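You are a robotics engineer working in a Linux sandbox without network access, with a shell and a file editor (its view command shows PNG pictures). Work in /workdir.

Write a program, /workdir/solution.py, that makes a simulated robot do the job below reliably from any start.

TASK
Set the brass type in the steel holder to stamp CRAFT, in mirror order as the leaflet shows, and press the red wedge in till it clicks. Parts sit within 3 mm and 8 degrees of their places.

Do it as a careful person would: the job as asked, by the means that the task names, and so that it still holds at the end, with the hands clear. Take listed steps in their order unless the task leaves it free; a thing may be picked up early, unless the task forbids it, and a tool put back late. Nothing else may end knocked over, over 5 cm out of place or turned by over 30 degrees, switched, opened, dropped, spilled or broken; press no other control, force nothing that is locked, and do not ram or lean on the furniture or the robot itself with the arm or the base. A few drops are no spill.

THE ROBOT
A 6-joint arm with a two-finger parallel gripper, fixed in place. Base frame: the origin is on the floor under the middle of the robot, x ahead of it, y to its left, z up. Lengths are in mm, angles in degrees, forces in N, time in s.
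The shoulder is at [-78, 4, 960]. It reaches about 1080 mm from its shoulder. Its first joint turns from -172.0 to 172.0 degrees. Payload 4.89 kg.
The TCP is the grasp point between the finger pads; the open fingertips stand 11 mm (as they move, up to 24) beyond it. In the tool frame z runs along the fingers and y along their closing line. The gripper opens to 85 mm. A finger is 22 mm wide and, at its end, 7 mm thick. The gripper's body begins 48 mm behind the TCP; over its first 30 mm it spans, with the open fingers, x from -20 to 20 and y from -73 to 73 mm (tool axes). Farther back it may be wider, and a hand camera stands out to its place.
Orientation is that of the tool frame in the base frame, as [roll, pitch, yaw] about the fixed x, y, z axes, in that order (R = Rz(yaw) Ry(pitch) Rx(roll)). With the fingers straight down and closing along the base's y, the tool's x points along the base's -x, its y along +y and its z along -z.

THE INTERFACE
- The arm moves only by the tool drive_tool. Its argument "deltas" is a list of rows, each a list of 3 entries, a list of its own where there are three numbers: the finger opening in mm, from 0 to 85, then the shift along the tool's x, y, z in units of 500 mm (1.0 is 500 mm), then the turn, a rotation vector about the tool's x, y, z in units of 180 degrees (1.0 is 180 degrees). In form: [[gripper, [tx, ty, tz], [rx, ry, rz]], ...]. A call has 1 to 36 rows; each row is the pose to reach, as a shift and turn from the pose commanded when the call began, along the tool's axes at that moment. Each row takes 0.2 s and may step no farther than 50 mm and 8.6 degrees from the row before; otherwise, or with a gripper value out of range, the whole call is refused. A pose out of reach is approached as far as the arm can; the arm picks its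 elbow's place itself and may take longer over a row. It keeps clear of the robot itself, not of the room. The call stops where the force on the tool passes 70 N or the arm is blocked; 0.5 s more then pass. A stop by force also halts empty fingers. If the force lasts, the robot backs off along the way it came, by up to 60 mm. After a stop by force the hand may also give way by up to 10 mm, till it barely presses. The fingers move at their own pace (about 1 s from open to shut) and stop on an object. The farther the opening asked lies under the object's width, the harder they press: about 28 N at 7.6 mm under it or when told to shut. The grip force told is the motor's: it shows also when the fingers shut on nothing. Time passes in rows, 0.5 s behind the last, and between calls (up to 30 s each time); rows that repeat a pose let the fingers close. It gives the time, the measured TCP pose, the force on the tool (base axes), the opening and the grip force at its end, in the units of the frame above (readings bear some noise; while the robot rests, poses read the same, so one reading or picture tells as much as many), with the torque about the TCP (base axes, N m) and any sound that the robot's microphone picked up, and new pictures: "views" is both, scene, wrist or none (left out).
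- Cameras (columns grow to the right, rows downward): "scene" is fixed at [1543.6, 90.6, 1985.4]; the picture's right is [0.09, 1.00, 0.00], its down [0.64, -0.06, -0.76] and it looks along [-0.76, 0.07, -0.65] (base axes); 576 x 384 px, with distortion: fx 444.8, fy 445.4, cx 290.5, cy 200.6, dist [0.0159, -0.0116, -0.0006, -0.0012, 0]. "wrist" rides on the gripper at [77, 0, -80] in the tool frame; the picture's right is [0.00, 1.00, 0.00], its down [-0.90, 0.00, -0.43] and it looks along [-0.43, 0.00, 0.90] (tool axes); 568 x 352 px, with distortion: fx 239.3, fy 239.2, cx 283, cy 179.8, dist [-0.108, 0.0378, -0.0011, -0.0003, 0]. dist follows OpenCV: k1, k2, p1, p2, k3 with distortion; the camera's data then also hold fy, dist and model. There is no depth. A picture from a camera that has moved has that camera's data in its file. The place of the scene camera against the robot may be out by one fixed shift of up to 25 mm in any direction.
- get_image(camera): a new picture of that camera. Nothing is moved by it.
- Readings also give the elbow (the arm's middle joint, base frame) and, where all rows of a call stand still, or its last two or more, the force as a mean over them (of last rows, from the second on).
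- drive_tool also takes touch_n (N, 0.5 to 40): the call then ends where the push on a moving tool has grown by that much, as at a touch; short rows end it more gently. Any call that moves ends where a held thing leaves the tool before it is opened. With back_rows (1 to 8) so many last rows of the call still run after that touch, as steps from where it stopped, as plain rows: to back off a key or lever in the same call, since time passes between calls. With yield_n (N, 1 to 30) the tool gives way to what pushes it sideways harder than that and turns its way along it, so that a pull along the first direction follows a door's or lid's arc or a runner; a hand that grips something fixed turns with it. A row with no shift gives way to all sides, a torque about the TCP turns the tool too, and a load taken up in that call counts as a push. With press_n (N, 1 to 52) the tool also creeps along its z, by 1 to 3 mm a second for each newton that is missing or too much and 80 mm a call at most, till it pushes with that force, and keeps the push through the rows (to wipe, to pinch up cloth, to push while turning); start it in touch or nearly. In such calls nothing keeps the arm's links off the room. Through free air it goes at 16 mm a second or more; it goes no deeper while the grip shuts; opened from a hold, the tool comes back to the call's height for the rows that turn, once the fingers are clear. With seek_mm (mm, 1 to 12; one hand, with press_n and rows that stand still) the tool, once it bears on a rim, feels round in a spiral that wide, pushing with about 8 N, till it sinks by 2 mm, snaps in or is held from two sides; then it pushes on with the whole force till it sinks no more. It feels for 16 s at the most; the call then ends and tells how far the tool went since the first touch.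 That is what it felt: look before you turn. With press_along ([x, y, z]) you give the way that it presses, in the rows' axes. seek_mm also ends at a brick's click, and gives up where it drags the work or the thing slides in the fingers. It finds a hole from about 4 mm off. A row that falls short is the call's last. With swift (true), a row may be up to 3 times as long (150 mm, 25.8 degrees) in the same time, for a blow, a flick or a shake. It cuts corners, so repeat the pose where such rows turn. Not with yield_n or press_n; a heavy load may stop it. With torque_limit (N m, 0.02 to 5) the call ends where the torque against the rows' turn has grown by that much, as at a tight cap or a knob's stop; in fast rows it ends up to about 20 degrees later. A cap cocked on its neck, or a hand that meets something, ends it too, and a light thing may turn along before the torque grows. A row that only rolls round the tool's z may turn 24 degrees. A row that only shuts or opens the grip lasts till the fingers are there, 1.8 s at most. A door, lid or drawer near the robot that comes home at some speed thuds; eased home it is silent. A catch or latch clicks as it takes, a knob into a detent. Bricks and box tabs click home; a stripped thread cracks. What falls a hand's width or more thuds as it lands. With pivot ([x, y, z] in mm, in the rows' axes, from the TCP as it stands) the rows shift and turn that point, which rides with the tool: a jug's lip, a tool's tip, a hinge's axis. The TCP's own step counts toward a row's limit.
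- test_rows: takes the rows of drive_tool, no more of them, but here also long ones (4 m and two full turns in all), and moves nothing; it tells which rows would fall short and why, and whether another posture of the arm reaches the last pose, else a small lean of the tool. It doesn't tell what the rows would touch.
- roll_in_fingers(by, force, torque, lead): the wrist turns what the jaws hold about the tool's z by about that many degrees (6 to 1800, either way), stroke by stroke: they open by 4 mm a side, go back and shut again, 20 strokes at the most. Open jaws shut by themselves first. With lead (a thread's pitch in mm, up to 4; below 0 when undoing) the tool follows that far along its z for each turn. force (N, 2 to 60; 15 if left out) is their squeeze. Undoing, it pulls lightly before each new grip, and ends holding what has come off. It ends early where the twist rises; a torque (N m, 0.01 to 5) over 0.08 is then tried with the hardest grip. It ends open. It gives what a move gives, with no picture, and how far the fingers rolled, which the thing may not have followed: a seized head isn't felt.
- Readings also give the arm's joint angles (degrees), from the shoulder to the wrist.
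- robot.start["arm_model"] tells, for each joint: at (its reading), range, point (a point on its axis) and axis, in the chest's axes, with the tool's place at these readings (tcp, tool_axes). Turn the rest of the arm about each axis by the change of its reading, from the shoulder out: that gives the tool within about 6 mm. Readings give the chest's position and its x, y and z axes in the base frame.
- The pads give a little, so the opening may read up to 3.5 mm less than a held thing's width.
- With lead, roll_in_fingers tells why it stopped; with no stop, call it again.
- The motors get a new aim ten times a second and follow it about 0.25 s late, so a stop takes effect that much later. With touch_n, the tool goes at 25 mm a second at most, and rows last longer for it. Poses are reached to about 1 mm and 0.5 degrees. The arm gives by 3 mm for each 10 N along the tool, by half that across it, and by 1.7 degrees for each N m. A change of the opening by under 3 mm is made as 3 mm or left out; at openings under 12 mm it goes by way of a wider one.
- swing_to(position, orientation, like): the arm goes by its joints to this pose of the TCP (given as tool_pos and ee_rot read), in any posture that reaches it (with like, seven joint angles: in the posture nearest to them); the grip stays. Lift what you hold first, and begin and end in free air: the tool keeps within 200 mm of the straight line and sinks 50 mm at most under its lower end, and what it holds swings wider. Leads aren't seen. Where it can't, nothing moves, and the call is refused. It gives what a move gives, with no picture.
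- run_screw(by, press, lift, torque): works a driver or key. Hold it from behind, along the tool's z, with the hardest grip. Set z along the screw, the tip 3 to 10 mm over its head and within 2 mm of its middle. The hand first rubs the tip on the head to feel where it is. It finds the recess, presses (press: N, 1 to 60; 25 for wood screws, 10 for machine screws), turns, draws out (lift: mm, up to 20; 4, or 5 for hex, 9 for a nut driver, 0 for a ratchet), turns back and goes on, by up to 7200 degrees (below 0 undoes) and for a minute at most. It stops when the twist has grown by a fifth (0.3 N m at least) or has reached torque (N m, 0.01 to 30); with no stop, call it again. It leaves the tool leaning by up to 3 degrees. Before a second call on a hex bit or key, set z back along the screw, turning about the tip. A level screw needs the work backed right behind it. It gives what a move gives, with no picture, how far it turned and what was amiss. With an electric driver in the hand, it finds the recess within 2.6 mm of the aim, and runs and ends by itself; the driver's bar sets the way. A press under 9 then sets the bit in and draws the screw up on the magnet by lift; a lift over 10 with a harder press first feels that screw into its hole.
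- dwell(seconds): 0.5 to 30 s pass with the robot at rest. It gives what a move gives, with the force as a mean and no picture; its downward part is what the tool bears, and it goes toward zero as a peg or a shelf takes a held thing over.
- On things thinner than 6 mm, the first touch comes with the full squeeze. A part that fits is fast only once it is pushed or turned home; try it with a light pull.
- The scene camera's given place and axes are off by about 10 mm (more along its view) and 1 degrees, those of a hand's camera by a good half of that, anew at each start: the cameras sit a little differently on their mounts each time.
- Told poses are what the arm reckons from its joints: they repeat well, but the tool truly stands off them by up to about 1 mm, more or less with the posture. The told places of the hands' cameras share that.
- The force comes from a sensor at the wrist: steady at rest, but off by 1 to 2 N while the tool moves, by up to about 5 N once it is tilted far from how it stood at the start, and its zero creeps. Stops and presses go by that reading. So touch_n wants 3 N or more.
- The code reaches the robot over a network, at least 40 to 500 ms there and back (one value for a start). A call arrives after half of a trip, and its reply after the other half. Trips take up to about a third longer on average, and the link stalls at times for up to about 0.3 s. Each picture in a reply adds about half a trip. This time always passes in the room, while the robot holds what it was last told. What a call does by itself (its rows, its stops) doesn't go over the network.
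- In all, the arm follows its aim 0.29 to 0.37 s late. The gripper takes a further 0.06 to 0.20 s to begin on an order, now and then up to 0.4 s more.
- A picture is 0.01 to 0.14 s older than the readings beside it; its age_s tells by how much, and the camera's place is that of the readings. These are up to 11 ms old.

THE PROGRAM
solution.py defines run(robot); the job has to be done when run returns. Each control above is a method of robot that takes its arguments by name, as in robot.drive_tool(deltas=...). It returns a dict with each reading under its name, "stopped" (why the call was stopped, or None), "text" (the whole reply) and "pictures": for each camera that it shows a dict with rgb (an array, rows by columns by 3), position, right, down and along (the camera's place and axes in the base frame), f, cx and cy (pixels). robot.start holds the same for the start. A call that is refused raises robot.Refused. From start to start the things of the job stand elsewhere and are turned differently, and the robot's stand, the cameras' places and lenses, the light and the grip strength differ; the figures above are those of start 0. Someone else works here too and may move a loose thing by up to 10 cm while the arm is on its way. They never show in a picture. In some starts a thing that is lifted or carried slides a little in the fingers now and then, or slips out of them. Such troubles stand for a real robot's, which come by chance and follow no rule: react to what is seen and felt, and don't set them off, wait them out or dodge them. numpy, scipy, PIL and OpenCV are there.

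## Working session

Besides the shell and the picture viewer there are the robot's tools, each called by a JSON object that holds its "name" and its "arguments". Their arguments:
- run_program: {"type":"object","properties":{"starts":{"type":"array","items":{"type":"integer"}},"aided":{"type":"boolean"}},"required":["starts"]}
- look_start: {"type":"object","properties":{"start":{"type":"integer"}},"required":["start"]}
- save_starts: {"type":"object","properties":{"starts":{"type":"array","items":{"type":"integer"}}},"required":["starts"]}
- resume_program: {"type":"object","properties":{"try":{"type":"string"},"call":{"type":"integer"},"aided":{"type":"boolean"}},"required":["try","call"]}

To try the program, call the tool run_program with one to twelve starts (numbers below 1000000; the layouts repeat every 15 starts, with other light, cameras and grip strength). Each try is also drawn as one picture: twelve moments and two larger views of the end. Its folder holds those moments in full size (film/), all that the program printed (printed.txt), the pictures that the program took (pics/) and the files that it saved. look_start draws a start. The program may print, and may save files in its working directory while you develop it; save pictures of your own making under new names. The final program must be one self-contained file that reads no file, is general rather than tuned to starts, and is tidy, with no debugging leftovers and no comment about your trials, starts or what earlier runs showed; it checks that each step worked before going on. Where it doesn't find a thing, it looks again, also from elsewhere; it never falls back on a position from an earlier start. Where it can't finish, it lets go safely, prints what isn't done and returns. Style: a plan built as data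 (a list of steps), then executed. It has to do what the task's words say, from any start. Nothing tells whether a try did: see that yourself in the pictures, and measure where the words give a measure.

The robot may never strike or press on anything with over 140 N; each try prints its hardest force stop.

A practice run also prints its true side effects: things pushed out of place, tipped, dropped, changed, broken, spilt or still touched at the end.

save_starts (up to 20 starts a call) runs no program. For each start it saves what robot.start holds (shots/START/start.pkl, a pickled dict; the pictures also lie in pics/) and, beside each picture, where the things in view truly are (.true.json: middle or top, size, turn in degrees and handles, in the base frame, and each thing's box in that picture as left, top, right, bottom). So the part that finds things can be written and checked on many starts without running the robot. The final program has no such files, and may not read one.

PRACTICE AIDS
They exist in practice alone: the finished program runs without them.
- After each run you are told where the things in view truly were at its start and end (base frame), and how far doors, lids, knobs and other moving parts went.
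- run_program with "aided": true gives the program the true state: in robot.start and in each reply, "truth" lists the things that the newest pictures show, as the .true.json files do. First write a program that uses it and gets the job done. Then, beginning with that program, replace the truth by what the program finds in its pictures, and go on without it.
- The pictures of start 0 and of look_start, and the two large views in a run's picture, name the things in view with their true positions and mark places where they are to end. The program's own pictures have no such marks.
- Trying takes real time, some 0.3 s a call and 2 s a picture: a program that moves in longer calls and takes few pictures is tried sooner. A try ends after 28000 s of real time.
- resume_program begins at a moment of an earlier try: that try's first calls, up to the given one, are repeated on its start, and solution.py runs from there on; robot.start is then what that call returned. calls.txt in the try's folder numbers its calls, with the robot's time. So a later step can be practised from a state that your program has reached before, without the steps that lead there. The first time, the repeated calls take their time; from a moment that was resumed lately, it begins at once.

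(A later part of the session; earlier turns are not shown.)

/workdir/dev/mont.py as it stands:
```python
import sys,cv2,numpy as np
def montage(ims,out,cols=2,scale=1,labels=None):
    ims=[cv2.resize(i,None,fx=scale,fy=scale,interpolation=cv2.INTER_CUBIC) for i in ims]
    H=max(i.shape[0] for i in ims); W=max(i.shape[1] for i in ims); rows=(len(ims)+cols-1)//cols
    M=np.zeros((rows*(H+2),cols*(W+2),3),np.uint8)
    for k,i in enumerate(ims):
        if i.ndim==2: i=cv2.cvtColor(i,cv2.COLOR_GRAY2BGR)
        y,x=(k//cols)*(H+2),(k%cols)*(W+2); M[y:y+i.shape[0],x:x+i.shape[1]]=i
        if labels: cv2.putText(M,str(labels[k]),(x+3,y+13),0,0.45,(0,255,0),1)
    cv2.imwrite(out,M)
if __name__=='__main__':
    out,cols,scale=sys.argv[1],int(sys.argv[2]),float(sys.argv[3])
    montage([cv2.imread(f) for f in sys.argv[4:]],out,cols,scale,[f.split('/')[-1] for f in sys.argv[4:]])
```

```bash
cd /workdir; sed -E 's/\[ *[-0-9. ]+\] -> //2; s/ \| joint angles: [^|]*//; s/ \| wrist_torque: [^|]*//; s/ \| mean force: [^|]*//; s/ \| STOP None//; s/tool_pos: //; s/ft_force/F/; s/finger_gap/g/; s/finger_force/gf/; s/ee_rot: //' runs/004_start13/printed.txt | sed -E 's/\] \[[-0-9. ]+\] ->/]/' | cut -c1-230 | sed -n '2,47p;75,110p'; python3 -c "
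import pickle,sys,cv2,numpy as np
sys.path.insert(0,'dev')
from mont import montage
L=pickle.load(open('runs/004_start13/log.pkl','rb'))
im=lambda l:l[1]['pictures']['wrist']['rgb'][...,::-1]
R=[l for l in L if l[0].endswith((' c',' a')) and not l[0].startswith('wedge')]
R+=[l for l in L if l[0] in ('done t','end')]
montage([im(l)[110:330,180:390] for l in R],'pics/m1.png',4,2,[l[0] for l in R])
R=[l for l in L if l[0].startswith('wedge')][:12]
montage([im(l)[110:330,180:390] for l in R],'pics/m2.png',4,2,[l[0] for l in R])
"
```

```text
go [250. 650. 775.] t: 5.5 | [249.6, 649.4, 774.6] | [-179.9, 0.0, -85.9] | F: [0.4, -0.9, 0.0]| g: 85.1 | gf: 0.1| STOP None
go [250. 650. 745.] t: 9.9 | [249.6, 650.1, 758.5] | [-180.0, 0.0, -85.9] | F: [0.3, -0.7, 0.9]| g: 85.1 | gf: 0.3| stopped in row 18: the force on the tool changed by as much as was asked; the commanded pose now lies on the row's
go [249.6 650.1 768.5] t: 10.7 | [249.7, 650.3, 768.6] | [-179.9, 0.0, -85.9] | F: [0.2, -1.1, -0.7]| g: 85.1 | gf: 0.1| STOP None
go [250. 650. 775.] t: 12.8 | [250.6, 650.2, 775.2] | [-179.9, 0.0, -85.9] | F: [-0.3, -0.2, -0.5]| g: 40.0 | gf: 0.0| STOP None
go [250. 650. 745.] t: 16.6 | [250.7, 650.0, 762.2] | [-180.0, 0.0, -85.9] | F: [-0.1, -1.4, 0.2]| g: 40.0 | gf: 0.4| stopped in row 15: the force on the tool changed by as much as was asked; the commanded pose now lies on the row
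go [250.7 650.  772.2] t: 17.4 | [250.6, 649.8, 772.4] | [-179.9, 0.0, -85.9] | F: [0.0, -0.8, -1.2]| g: 40.0 | gf: 0.0| STOP None
go [250. 650. 775.] t: 19.5 | [249.6, 649.9, 775.1] | [-179.9, 0.0, -85.9] | F: [0.2, -0.8, -0.3]| g: 22.1 | gf: 0.1| STOP None
go [250. 650. 745.] t: 22.9 | [249.9, 650.1, 763.7] | [-180.0, 0.0, -85.9] | F: [-0.4, -1.6, 1.0]| g: 22.1 | gf: 0.4| stopped in row 13: the force on the tool changed by as much as was asked; the commanded pose now lies on the row
go [249.9 650.1 773.7] t: 23.8 | [249.5, 649.8, 773.8] | [-179.9, 0.0, -85.9] | F: [0.6, -0.8, -0.2]| g: 22.1 | gf: 0.1| STOP None
go [250. 650. 775.] t: 25.9 | [249.8, 649.8, 774.9] | [-179.9, 0.0, -85.9] | F: [-0.2, -0.6, -0.1]| g: 0.0 | gf: 17.6| STOP None
go [250. 650. 745.] t: 29.4 | [249.9, 649.9, 763.7] | [-179.9, 0.0, -85.9] | F: [-0.1, -1.9, 1.2]| g: 0.0 | gf: 18.2| stopped in row 14: the force on the tool changed by as much as was asked; the commanded pose now lies on the row
go [249.9 649.9 773.7] t: 30.3 | [249.5, 649.7, 773.6] | [-179.9, 0.0, -85.9] | F: [0.3, -0.7, -0.3]| g: 0.0 | gf: 17.7| STOP None
go [249.9 649.9 833.7] t: 31.4 | [249.8, 649.7, 833.5] | [-179.9, 0.1, -85.9] | F: [-0.3, -1.6, -0.8]| g: 0.0 | gf: 17.8| STOP None
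go [422. 622. 822.] t: 32.8 | [422.2, 621.5, 820.9] | [179.9, 0.0, -85.9] | F: [-0.5, -0.3, 0.7]| g: 0.0 | gf: 17.9| STOP None
go [422. 622. 794.] t: 33.9 | [421.4, 621.5, 793.8] | [-179.9, 0.0, -85.9] | F: [-0.4, -1.7, 0.3]| g: 0.0 | gf: 18.1| STOP None
go [422. 622. 769.] t: 38.3 | [421.8, 621.8, 778.8] | [-179.9, 0.1, -85.9] | F: [0.5, -0.9, -0.4]| g: 0.0 | gf: 12.9| stopped in row 19: the force on the tool changed by as much as was asked; the commanded pose now lies on the row
go [409.8 621.  778.8] t: 40.2 | [421.7, 621.8, 778.9] | [-179.9, 0.0, -85.9] | F: [0.7, -0.4, 0.1]| g: 0.0 | gf: 18.4| stopped in row 6: the force on the tool changed by as much as was asked; the commanded pose now lies on the ro
go [424.7 622.  778.9] t: 41.0 | [421.9, 621.8, 778.9] | [179.7, 0.0, -85.8] | F: [-6.8, -0.8, 1.2]| g: 0.0 | gf: 17.6| STOP None
go [438.7 623.  778.9] t: 42.4 | [422.4, 621.8, 779.2] | [179.6, 0.0, -85.8] | F: [-0.2, -0.9, 0.1]| g: 0.0 | gf: 18.1| stopped in row 4: the force on the tool changed by as much as was asked; the commanded pose now lies on the ro
go [419.4 621.6 779.2] t: 43.3 | [421.9, 621.7, 779.3] | [-179.7, 0.2, -86.0] | F: [6.7, -0.5, 0.7]| g: 0.0 | gf: 18.1| STOP None
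go [419.4 621.6 839.2] t: 44.3 | [419.3, 621.3, 838.6] | [-180.0, 0.2, -85.9] | F: [-0.5, -1.1, -1.0]| g: 0.0 | gf: 18.5| STOP None
go [419.4 621.6 839.2] t: 49.4 | [419.3, 621.4, 838.5] | [-180.0, -0.1, 104.0] | F: [-0.8, -0.9, 0.0]| g: 40.0 | gf: 0.1| STOP None
go [317.6 574.1 832. ] t: 51.5 | [317.5, 574.6, 830.6] | [179.6, -0.2, 62.7] | F: [0.5, -1.5, -0.6]| g: 40.0 | gf: 0.0| STOP None
go [317.6 574.1 775. ] t: 52.9 | [317.7, 573.8, 773.5] | [179.6, -0.1, 62.7] | F: [0.0, -1.8, 0.6]| g: 40.0 | gf: 0.0| STOP None
go [317.6 574.1 775. ] t: 54.7 | [317.7, 573.8, 773.6] | [179.6, -0.1, 62.7] | F: [0.2, -1.6, 0.9]| g: 22.1 | gf: 22.4| STOP None
go [317.6 574.1 820. ] t: 55.9 | [316.8, 573.9, 818.9] | [179.6, -0.1, 62.7] | F: [-0.3, -1.0, -1.2]| g: 22.1 | gf: 22.4| STOP None
go [317.6 574.1 820. ] t: 61.0 | [317.0, 574.0, 819.0] | [180.0, 0.2, -127.2] | F: [-0.3, -1.3, -1.0]| g: 22.1 | gf: 22.8| STOP None
go [419.7 654.9 820. ] t: 63.0 | [419.5, 654.4, 819.7] | [-179.3, 0.1, -86.5] | F: [-0.5, -2.0, -1.4]| g: 22.1 | gf: 22.6| STOP None
go [419.7 654.9 802. ] t: 64.1 | [419.6, 655.1, 801.5] | [-179.8, 0.1, -86.0] | F: [0.5, -1.3, -0.1]| g: 22.1 | gf: 22.8| STOP None
go [419.7 654.9 791. ] t: 67.1 | [419.4, 655.0, 790.8] | [-179.8, 0.1, -86.0] | F: [0.3, -0.8, -0.5]| g: 22.1 | gf: 22.4| STOP None
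go [419.1 662.9 791. ] t: 71.6 | [419.3, 662.1, 791.0] | [-179.8, 0.1, -86.0] | F: [-0.5, -2.0, -1.5]| g: 22.1 | gf: 22.8| stopped in row 17: the force on the tool changed by as much as was asked; the commanded pose now lies on th
go [419.3 661.6 791. ] t: 72.6 | [419.2, 662.1, 791.0] | [-179.8, 0.1, -86.0] | F: [-0.2, -2.0, -1.3]| g: 22.1 | gf: 22.9| STOP None
go [419.3 661.6 785. ] t: 74.6 | [419.2, 662.1, 789.7] | [-179.8, 0.1, -86.0] | F: [0.2, -0.8, -0.7]| g: 22.1 | gf: 22.8| stopped in row 7: the force on the tool changed by as much as was asked; the commanded pose now lies on the 
go [419.2 662.1 789.7] t: 76.2 | [419.2, 662.1, 789.7] | [-179.8, 0.1, -86.0] | F: [0.2, -1.0, -1.2]| g: 32.4 | gf: 0.1| STOP None
go [419.2 662.1 834.7] t: 77.3 | [419.3, 662.1, 834.9] | [-179.8, 0.1, -86.0] | F: [-0.7, -1.4, -0.8]| g: 32.4 | gf: 0.1| STOP None
go [358.1 698.  832. ] t: 78.7 | [358.3, 698.1, 831.8] | [-179.8, -0.1, -88.3] | F: [0.2, -1.4, 0.4]| g: 40.5 | gf: 0.1| STOP None
go [358.1 698.  775. ] t: 80.2 | [358.2, 697.3, 774.6] | [-179.9, -0.1, -88.3] | F: [-0.8, -0.7, -0.2]| g: 40.5 | gf: 0.0| STOP None
go [358.1 698.  775. ] t: 82.2 | [358.2, 697.3, 774.7] | [-179.9, -0.1, -88.3] | F: [-0.7, -0.6, -0.2]| g: 0.0 | gf: 17.1| STOP None
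go [358.1 698.  820. ] t: 83.3 | [358.6, 697.5, 819.6] | [-179.9, 0.0, -88.3] | F: [-0.2, -2.0, -1.8]| g: 0.0 | gf: 17.2| STOP None
go [421. 637. 820.] t: 84.6 | [421.1, 636.3, 819.8] | [-179.8, -0.1, -86.5] | F: [-1.0, -0.6, -0.1]| g: 0.0 | gf: 17.5| STOP None
go [421. 637. 802.] t: 85.7 | [420.7, 636.1, 801.8] | [-179.8, -0.1, -86.0] | F: [0.1, -1.3, 0.1]| g: 0.0 | gf: 17.2| STOP None
go [421. 637. 791.] t: 88.7 | [420.9, 636.1, 790.7] | [-179.8, -0.1, -86.0] | F: [-0.5, -0.5, 0.2]| g: 0.0 | gf: 17.5| STOP None
go [420.4 644.9 791. ] t: 92.9 | [420.4, 643.9, 791.0] | [-179.8, -0.1, -86.0] | F: [0.1, -1.0, -0.7]| g: 0.0 | gf: 17.0| STOP None
go [420.4 644.4 791. ] t: 93.9 | [420.5, 643.9, 791.0] | [-179.8, -0.1, -86.0] | F: [0.2, -1.0, -1.1]| g: 0.0 | gf: 17.1| STOP None
go [420.4 644.4 785. ] t: 97.0 | [420.3, 643.5, 785.0] | [-179.8, -0.1, -86.0] | F: [-0.4, -1.1, 0.4]| g: 0.0 | gf: 16.7| STOP None
go [420.4 644.4 785. ] t: 99.9 | [421.3, 644.2, 787.1] | [-179.6, 0.0, -86.0] | F: [0.4, -0.4, 2.4]| g: 32.0 | gf: 0.1| STOP None
go [302.3 828.3 775. ] t: 155.6 | [302.0, 827.9, 774.4] | [179.6, -0.1, 16.7] | F: [-0.3, -1.0, 0.1]| g: 22.1 | gf: 22.9| STOP None
go [302.3 828.3 820. ] t: 156.8 | [301.7, 827.7, 818.8] | [179.6, -0.1, 16.8] | F: [-0.2, -1.1, -1.2]| g: 22.1 | gf: 23.2| STOP None
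go [424.6 585.1 820. ] t: 160.3 | [424.7, 584.5, 819.8] | [179.9, -0.2, -85.8] | F: [0.0, -0.9, -1.0]| g: 22.1 | gf: 22.8| STOP None
go [424.6 585.1 802. ] t: 161.4 | [424.6, 584.7, 801.9] | [179.9, -0.2, -85.8] | F: [-1.0, -1.3, -0.8]| g: 22.1 | gf: 22.6| STOP None
go [424.6 585.1 791. ] t: 164.4 | [424.6, 584.7, 790.7] | [179.9, -0.2, -85.8] | F: [-0.1, -1.2, -0.4]| g: 22.1 | gf: 22.5| STOP None
go [424.  593.1 791. ] t: 168.6 | [424.0, 592.2, 790.2] | [179.9, -0.2, -85.8] | F: [0.8, -1.6, -0.3]| g: 22.1 | gf: 22.6| STOP None
go [424.1 592.6 791. ] t: 169.7 | [424.1, 592.3, 790.3] | [179.9, -0.2, -85.8] | F: [0.8, -2.1, -0.6]| g: 22.1 | gf: 22.8| STOP None
go [424.1 592.6 785. ] t: 171.7 | [424.2, 592.4, 788.5] | [179.9, -0.2, -85.8] | F: [0.0, -0.7, -0.4]| g: 22.1 | gf: 23.0| stopped in row 7: the force on the tool changed by as much as was asked; the commanded pose now lies on the
go [424.2 592.4 788.5] t: 173.2 | [424.2, 592.4, 788.5] | [179.9, -0.2, -85.8] | F: [0.1, -1.0, -0.2]| g: 32.4 | gf: 0.1| STOP None
go [424.2 592.4 833.5] t: 174.3 | [424.0, 592.0, 833.2] | [179.9, -0.2, -85.8] | F: [-0.5, -0.9, -0.8]| g: 32.4 | gf: 0.1| STOP None
go [119. 827. 828.] t: 177.2 | [119.4, 827.4, 828.1] | [-179.9, 0.0, -22.2] | F: [-0.4, -0.8, -0.8]| g: 40.5 | gf: 0.1| STOP None
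go [142.6 817.5 791.2] t: 179.1 | [142.8, 818.0, 791.6] | [-179.6, 24.9, -22.1] | F: [0.4, -0.1, 0.2]| g: 40.5 | gf: 0.1| STOP None
go [131.8 821.8 766.3] t: 181.1 | [134.2, 822.3, 771.4] | [-179.7, 24.9, -22.1] | F: [-0.9, -0.1, 0.5]| g: 40.5 | gf: 0.1| stopped in row 2: the force on the tool changed by as much as was asked; the commanded pose now lies on the
go [134.2 822.3 771.4] t: 183.0 | [134.3, 822.3, 771.5] | [-179.7, 24.9, -22.1] | F: [-0.7, -0.1, 0.3]| g: 21.2 | gf: 22.4| STOP None
go [134.2 822.3 851.4] t: 184.2 | [134.1, 821.9, 851.9] | [-179.7, 24.9, -22.1] | F: [-0.5, -1.0, 0.1]| g: 21.2 | gf: 22.6| STOP None
go [200. 700. 870.] t: 185.6 | [200.6, 699.6, 870.4] | [-179.6, 24.9, -22.1] | F: [0.3, -0.3, 0.4]| g: 21.2 | gf: 22.6| STOP None
go [200. 700. 870.] t: 187.1 | [200.2, 699.6, 870.3] | [165.7, 20.7, -58.6] | F: [1.0, -0.9, -0.9]| g: 0.0 | gf: 17.1| heard: thud | stopped in row 5: the held thing left the tool; the commanded pose is now the measured one | STOP
UNREACH [200. 700. 870.] [  67.87820478   37.14588428   81.3165619   118.46375742   90.00307808
 -182.11902657] 0.027623094900477395
UNREACH [194.26545289 684.24446132 828.81843784] [  66.79905862   51.80174866  115.44624307  232.2128096    87.10263694
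 -181.34981318] 0.019486589641862305
go [194.3 684.2 774.8] t: 188.7 | [200.1, 683.7, 792.8] | [166.3, 21.2, -58.4] | F: [7.2, -8.8, 39.6]| g: 0.0 | gf: 16.8| STOP None
go [194.3 684.2 764.8] t: 189.6 | [200.6, 683.7, 793.3] | [166.2, 21.1, -58.5] | F: [-0.7, -4.3, 6.2]| g: 0.0 | gf: 17.5| stopped in row 1: the force on the tool changed by as much as was asked; the commanded pose now lies on the 
go [200.6 683.7 793.3] t: 191.9 | [200.8, 683.4, 793.0] | [166.2, 21.1, -58.5] | F: [-0.5, -0.3, 0.3]| g: 40.0 | gf: 0.0| STOP None
go [200.6 683.7 863.3] t: 193.1 | [199.8, 684.4, 861.8] | [166.3, 21.1, -58.5] | F: [-0.4, -1.2, -1.0]| g: 40.0 | gf: 0.0| STOP None
UNREACH [200. 700. 850.] [  67.87819377   38.49285879   82.30269993  120.79643166   90.00292124
 -182.11887394] 0.024563929296678298
{'name': 'locking wedge', 'centre': [188.0, 703.0, 762.0], 'size': [16.0, 21.0, 30.0], 'yaw': 35.0, 'tilt': 90, 'foot_top_z': [754.0, 770.0]}
go [189.5 707.2 783. ] t: 194.6 | [189.5, 707.7, 781.5] | [166.2, 21.1, -58.5] | F: [-0.5, -0.8, -0.2]| g: 40.0 | gf: 0.0| STOP None
go [189.5 707.2 783. ] t: 196.4 | [188.9, 708.1, 783.3] | [166.3, 21.2, -58.5] | F: [-0.2, -0.5, 3.5]| g: 23.2 | gf: 23.1| STOP None
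go [189.5 707.2 843. ] t: 197.5 | [189.0, 707.8, 842.0] | [166.2, 21.1, -58.5] | F: [0.0, -0.6, -0.2]| g: 22.1 | gf: 22.5| STOP None
go [425.3 574.6 843. ] t: 199.7 | [425.3, 575.2, 842.1] | [-180.0, 0.2, -86.0] | F: [-0.2, -1.1, -0.7]| g: 22.1 | gf: 23.4| STOP None
go [425.3 574.6 819. ] t: 200.8 | [425.1, 575.3, 817.7] | [-180.0, 0.2, -86.0] | F: [-0.7, -1.0, 0.4]| g: 22.1 | gf: 22.6| STOP None
go [425.3 574.6 816. ] t: 202.2 | [425.1, 575.4, 814.5] | [-180.0, 0.2, -86.0] | F: [0.1, -0.8, -0.3]| g: 22.1 | gf: 22.5| STOP None
go [425.3 574.6 813. ] t: 203.7 | [425.0, 575.4, 811.1] | [-180.0, 0.2, -86.0] | F: [-0.1, -0.1, 0.5]| g: 22.1 | gf: 23.2| STOP None
go [425.3 574.6 810. ] t: 205.1 | [425.0, 575.4, 809.0] | [-180.0, 0.2, -86.0] | F: [-0.5, -1.2, -0.4]| g: 22.1 | gf: 23.0| STOP None
```

View /workdir/pics/m1.png

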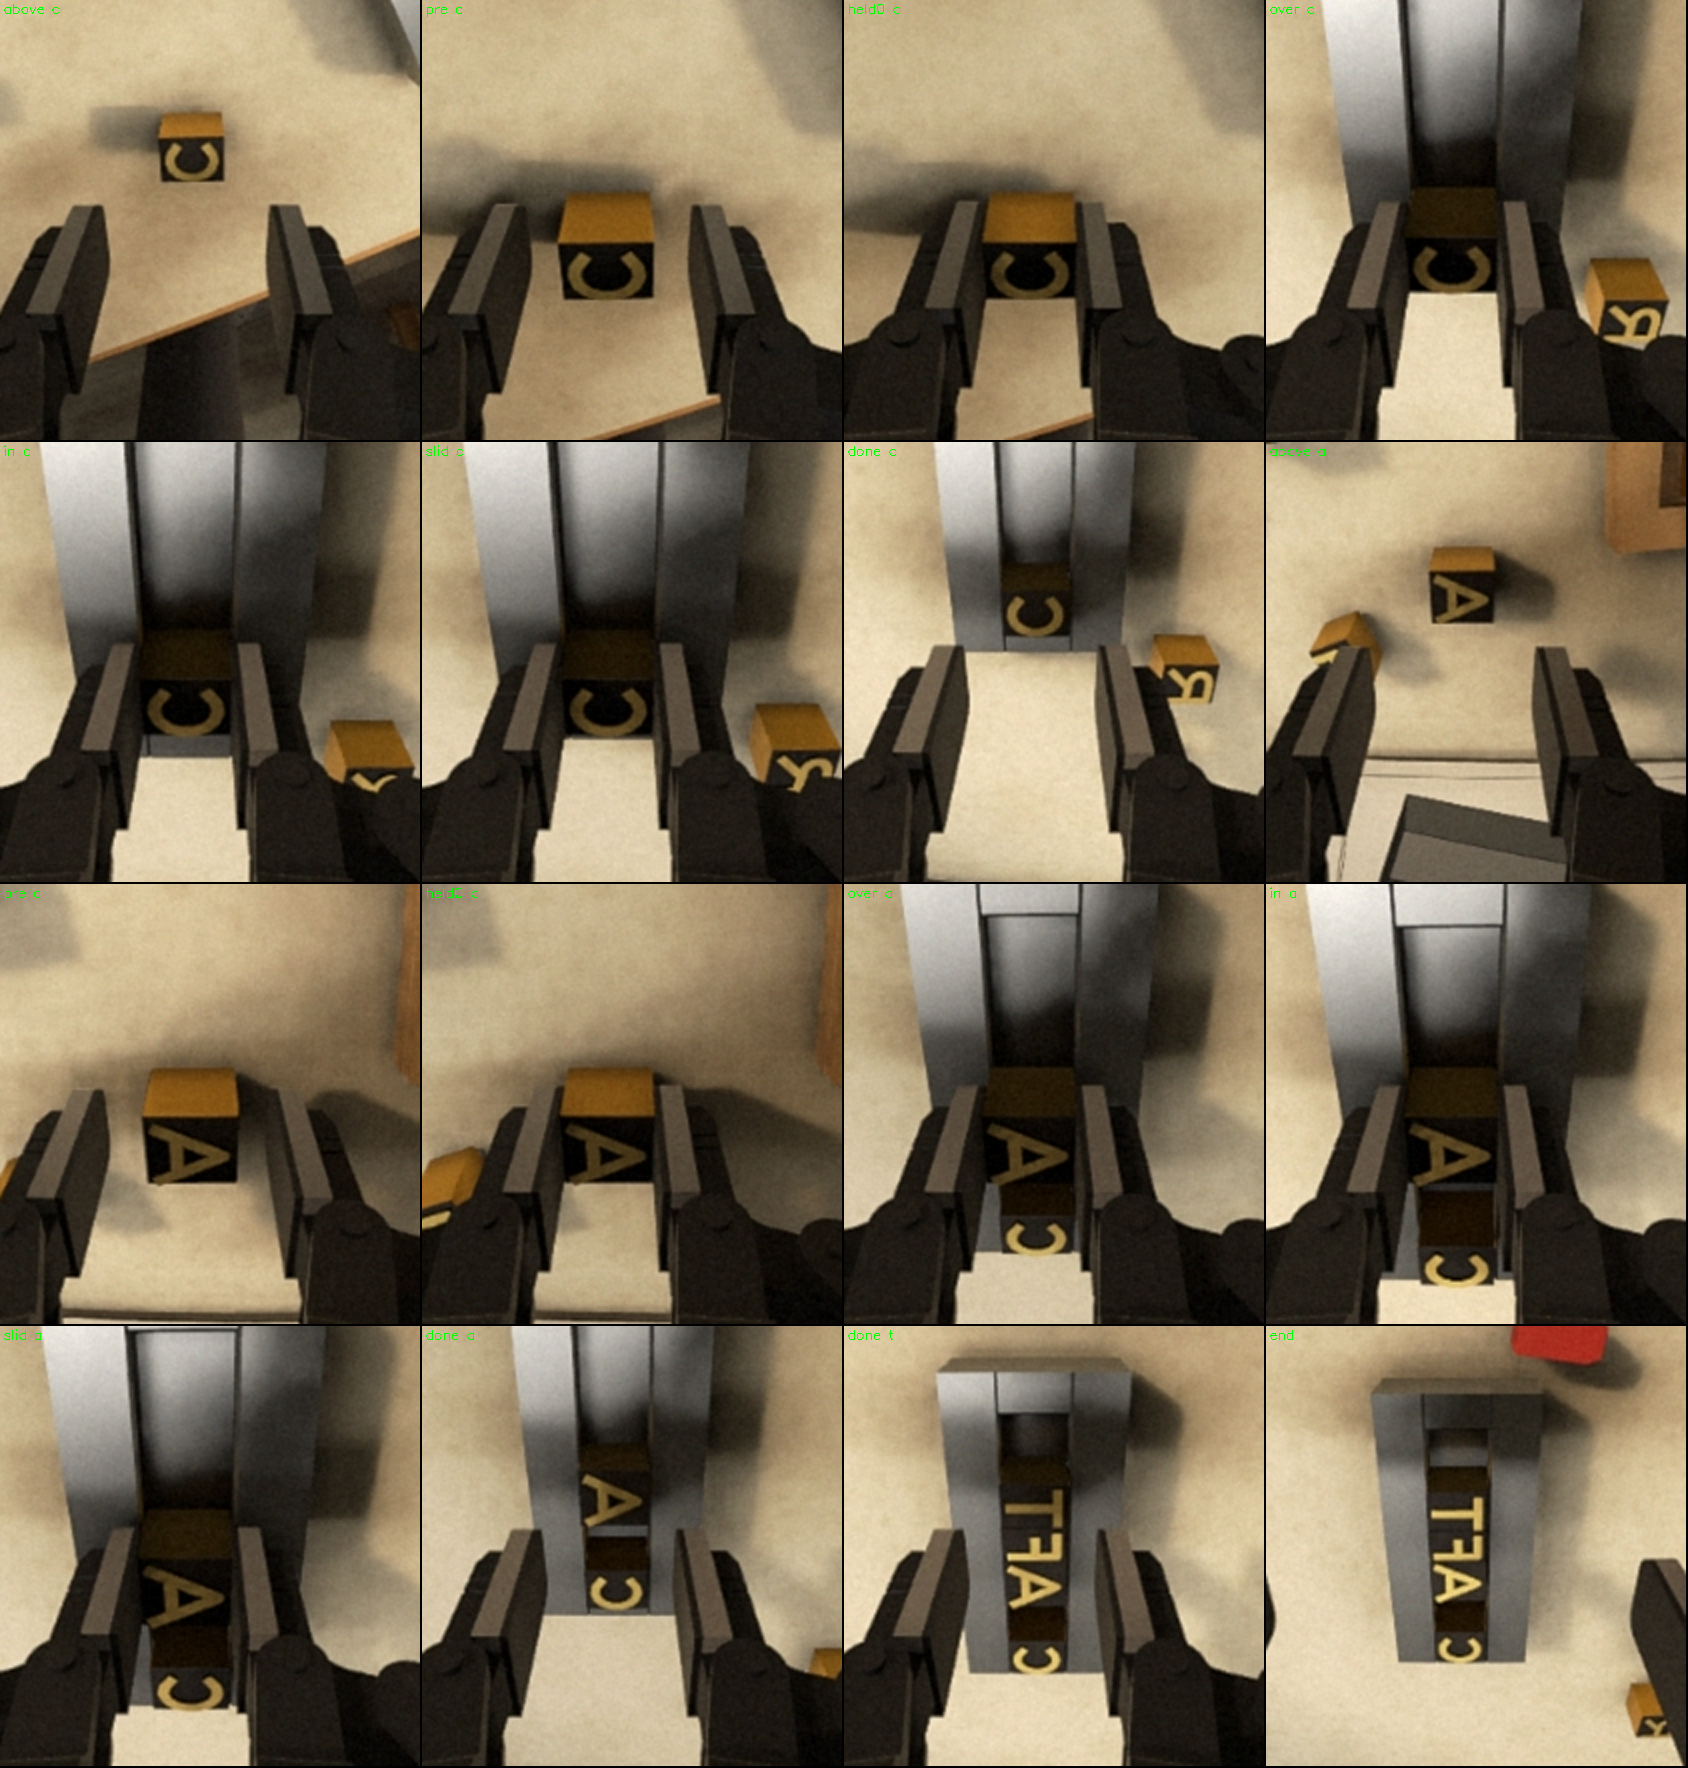

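View /workdir/pics/m2.png

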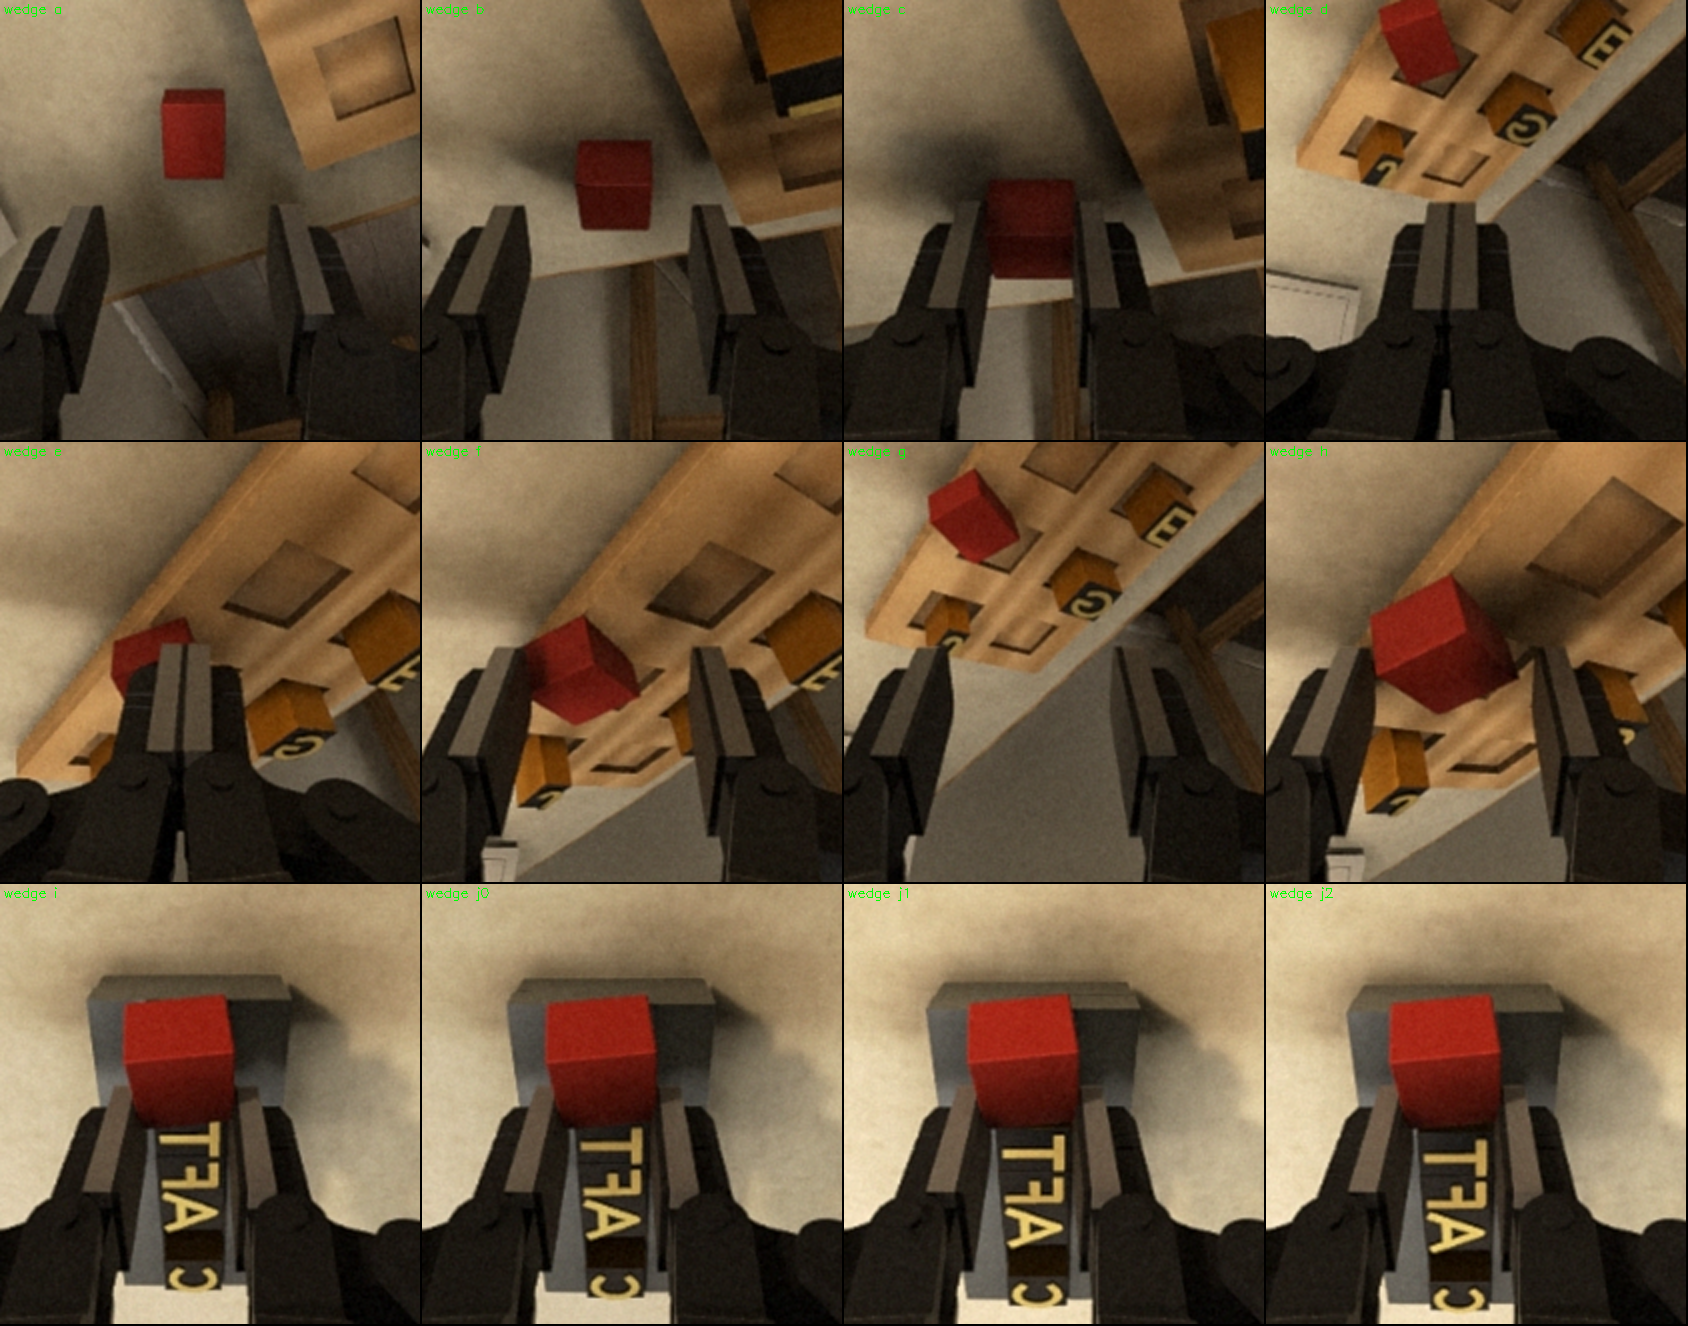

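```bash
cd /workdir; grep -o 'stopped in row.*' runs/004_start13/printed.txt | sed -E 's/[0-9]+/N/g' | sort | uniq -c; grep -o 'out of reach.*' runs/002_start0/printed.txt | head -1; python3 -c "
import pickle,sys,cv2,numpy as np
sys.path.insert(0,'dev')
from mont import montage
L=pickle.load(open('runs/004_start13/log.pkl','rb'))
S={};prev=None
for l in L:
    for t in l[1]['truth']:
        S[t['name']]=t
        if t['name']=='letter r type' and t['centre']!=prev: prev=t['centre']; print(l[0],t)
for n in S:
    if 'letter' not in n: print(S[n])
print({k:v for k,v in [l for l in L if l[0]=='wedge d'][0][2].items() if k not in ('text','truth')})
im=lambda n:[l for l in L if l[0]==n][0][1]['pictures']['wrist']['rgb'][...,::-1]
L0=pickle.load(open('runs/003_start0/log.pkl','rb'))
im0=lambda n:[l for l in L0 if l[0]==n][0][1]['pictures']['wrist']['rgb'][...,::-1]
montage([im('wedge b')[110:230,340:460],im0('holder_c')[0:120,448:568],im('end')[90:170,280:360].repeat(3,0).repeat(3,1)[::2,::2],im0('w2')[150:270,210:330]],'pics/m.png',4,4)
"
```

```text
     15 stopped in row N: the force on the tool changed by as much as was asked; the commanded pose now lies on the row's line, as far along as the tool got | STOP stopped in row N: the force on the tool changed by as much as was asked; the commanded pose now lies on the row's line, as far along as the tool got
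      1 stopped in row N: the held thing left the tool; the commanded pose is now the measured one | STOP stopped in row N: the held thing left the tool; the commanded pose is now the measured one
out of reach, approached as far as the arm can: row 7 (row 7: joint 3 at its end (1 is at the shoulder); short by 6.0 mm and 1.0 degrees) | joints allow a turn about the tool's z of: [170.0, -170.0] | chest position: [0.1, -0.2, 959.9] | chest axes: [[1.0, 0.0, 0.0], [0.0, 1.0, 0.0], [0.0, 0.0, 1.0]]
g85 {'name': 'letter r type', 'centre': [358.0, 701.0, 752.0], 'size': [19.0, 22.0, 23.0], 'yaw': 92.0, 'tilt': 0, 'foot_top_z': [740.0, 763.0]}
pre r {'name': 'letter r type', 'centre': [308.0, 736.0, 752.0], 'size': [19.0, 22.0, 23.0], 'yaw': 93.0, 'tilt': 0, 'foot_top_z': [740.0, 763.0]}
{'name': 'type holder', 'centre': [422.0, 622.0, 752.0], 'size': [131.0, 60.0, 24.0], 'yaw': 94.0, 'tilt': 0, 'foot_top_z': [740.0, 764.0]}
{'name': 'locking wedge', 'centre': [392.0, 535.0, 751.0], 'size': [16.0, 21.0, 30.0], 'yaw': -94.0, 'tilt': 90, 'foot_top_z': [740.0, 761.0]}
{'name': 'type board', 'centre': [145.0, 690.0, 747.0], 'size': [104.0, 208.0, 14.0], 'yaw': 0.0, 'tilt': 0, 'foot_top_z': [740.0, 754.0]}
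{'name': 'leaflet', 'centre': [321.0, 986.0, 873.0], 'size': [420.0, 193.0, 265.0], 'yaw': -7.0, 'tilt': 0, 'foot_top_z': [740.0, 1005.0]}
{'name': 'cracked strap', 'centre': [644.0, 914.0, 746.0], 'size': [37.0, 128.0, 12.0], 'yaw': 8.0, 'tilt': 0, 'foot_top_z': [740.0, 752.0]}
{'name': 'scrap tray', 'centre': [750.0, 910.0, 752.0], 'size': [110.0, 170.0, 25.0], 'yaw': 0.0, 'tilt': 0, 'foot_top_z': [740.0, 765.0]}
{'stopped': 'stopped in row 5: the held thing left the tool; the commanded pose is now the measured one', 't': 187.1, 'tool_pos': [200.2, 699.6, 870.3], 'ee_rot': [165.7, 20.7, -58.6], 'ft_force': [1.0, -0.9, -0.9], 'wrist_torque': [0.11, 0.19, -0.02], 'finger_gap': 0.0, 'finger_force': 17.1, 'joint angles': [59.4, 36.6, 0.0, 84.9, 117.9, 65.3, -65.4], 'elbow': [182.9, 221.9, 1301.1], "joints allow a turn about the tool's z of": [240.0, -110.0], 'chest position': [0.1, -0.1, 960.1], 'chest axes': [[1.0, 0.0, -0.0001], [0.0, 1.0, 0.0], [0.0001, 0.0, 1.0]], 'heard': 'thud', 'stopped in row 5': 'the held thing left the tool; the commanded pose is now the measured one', 'pictures': {}}
```

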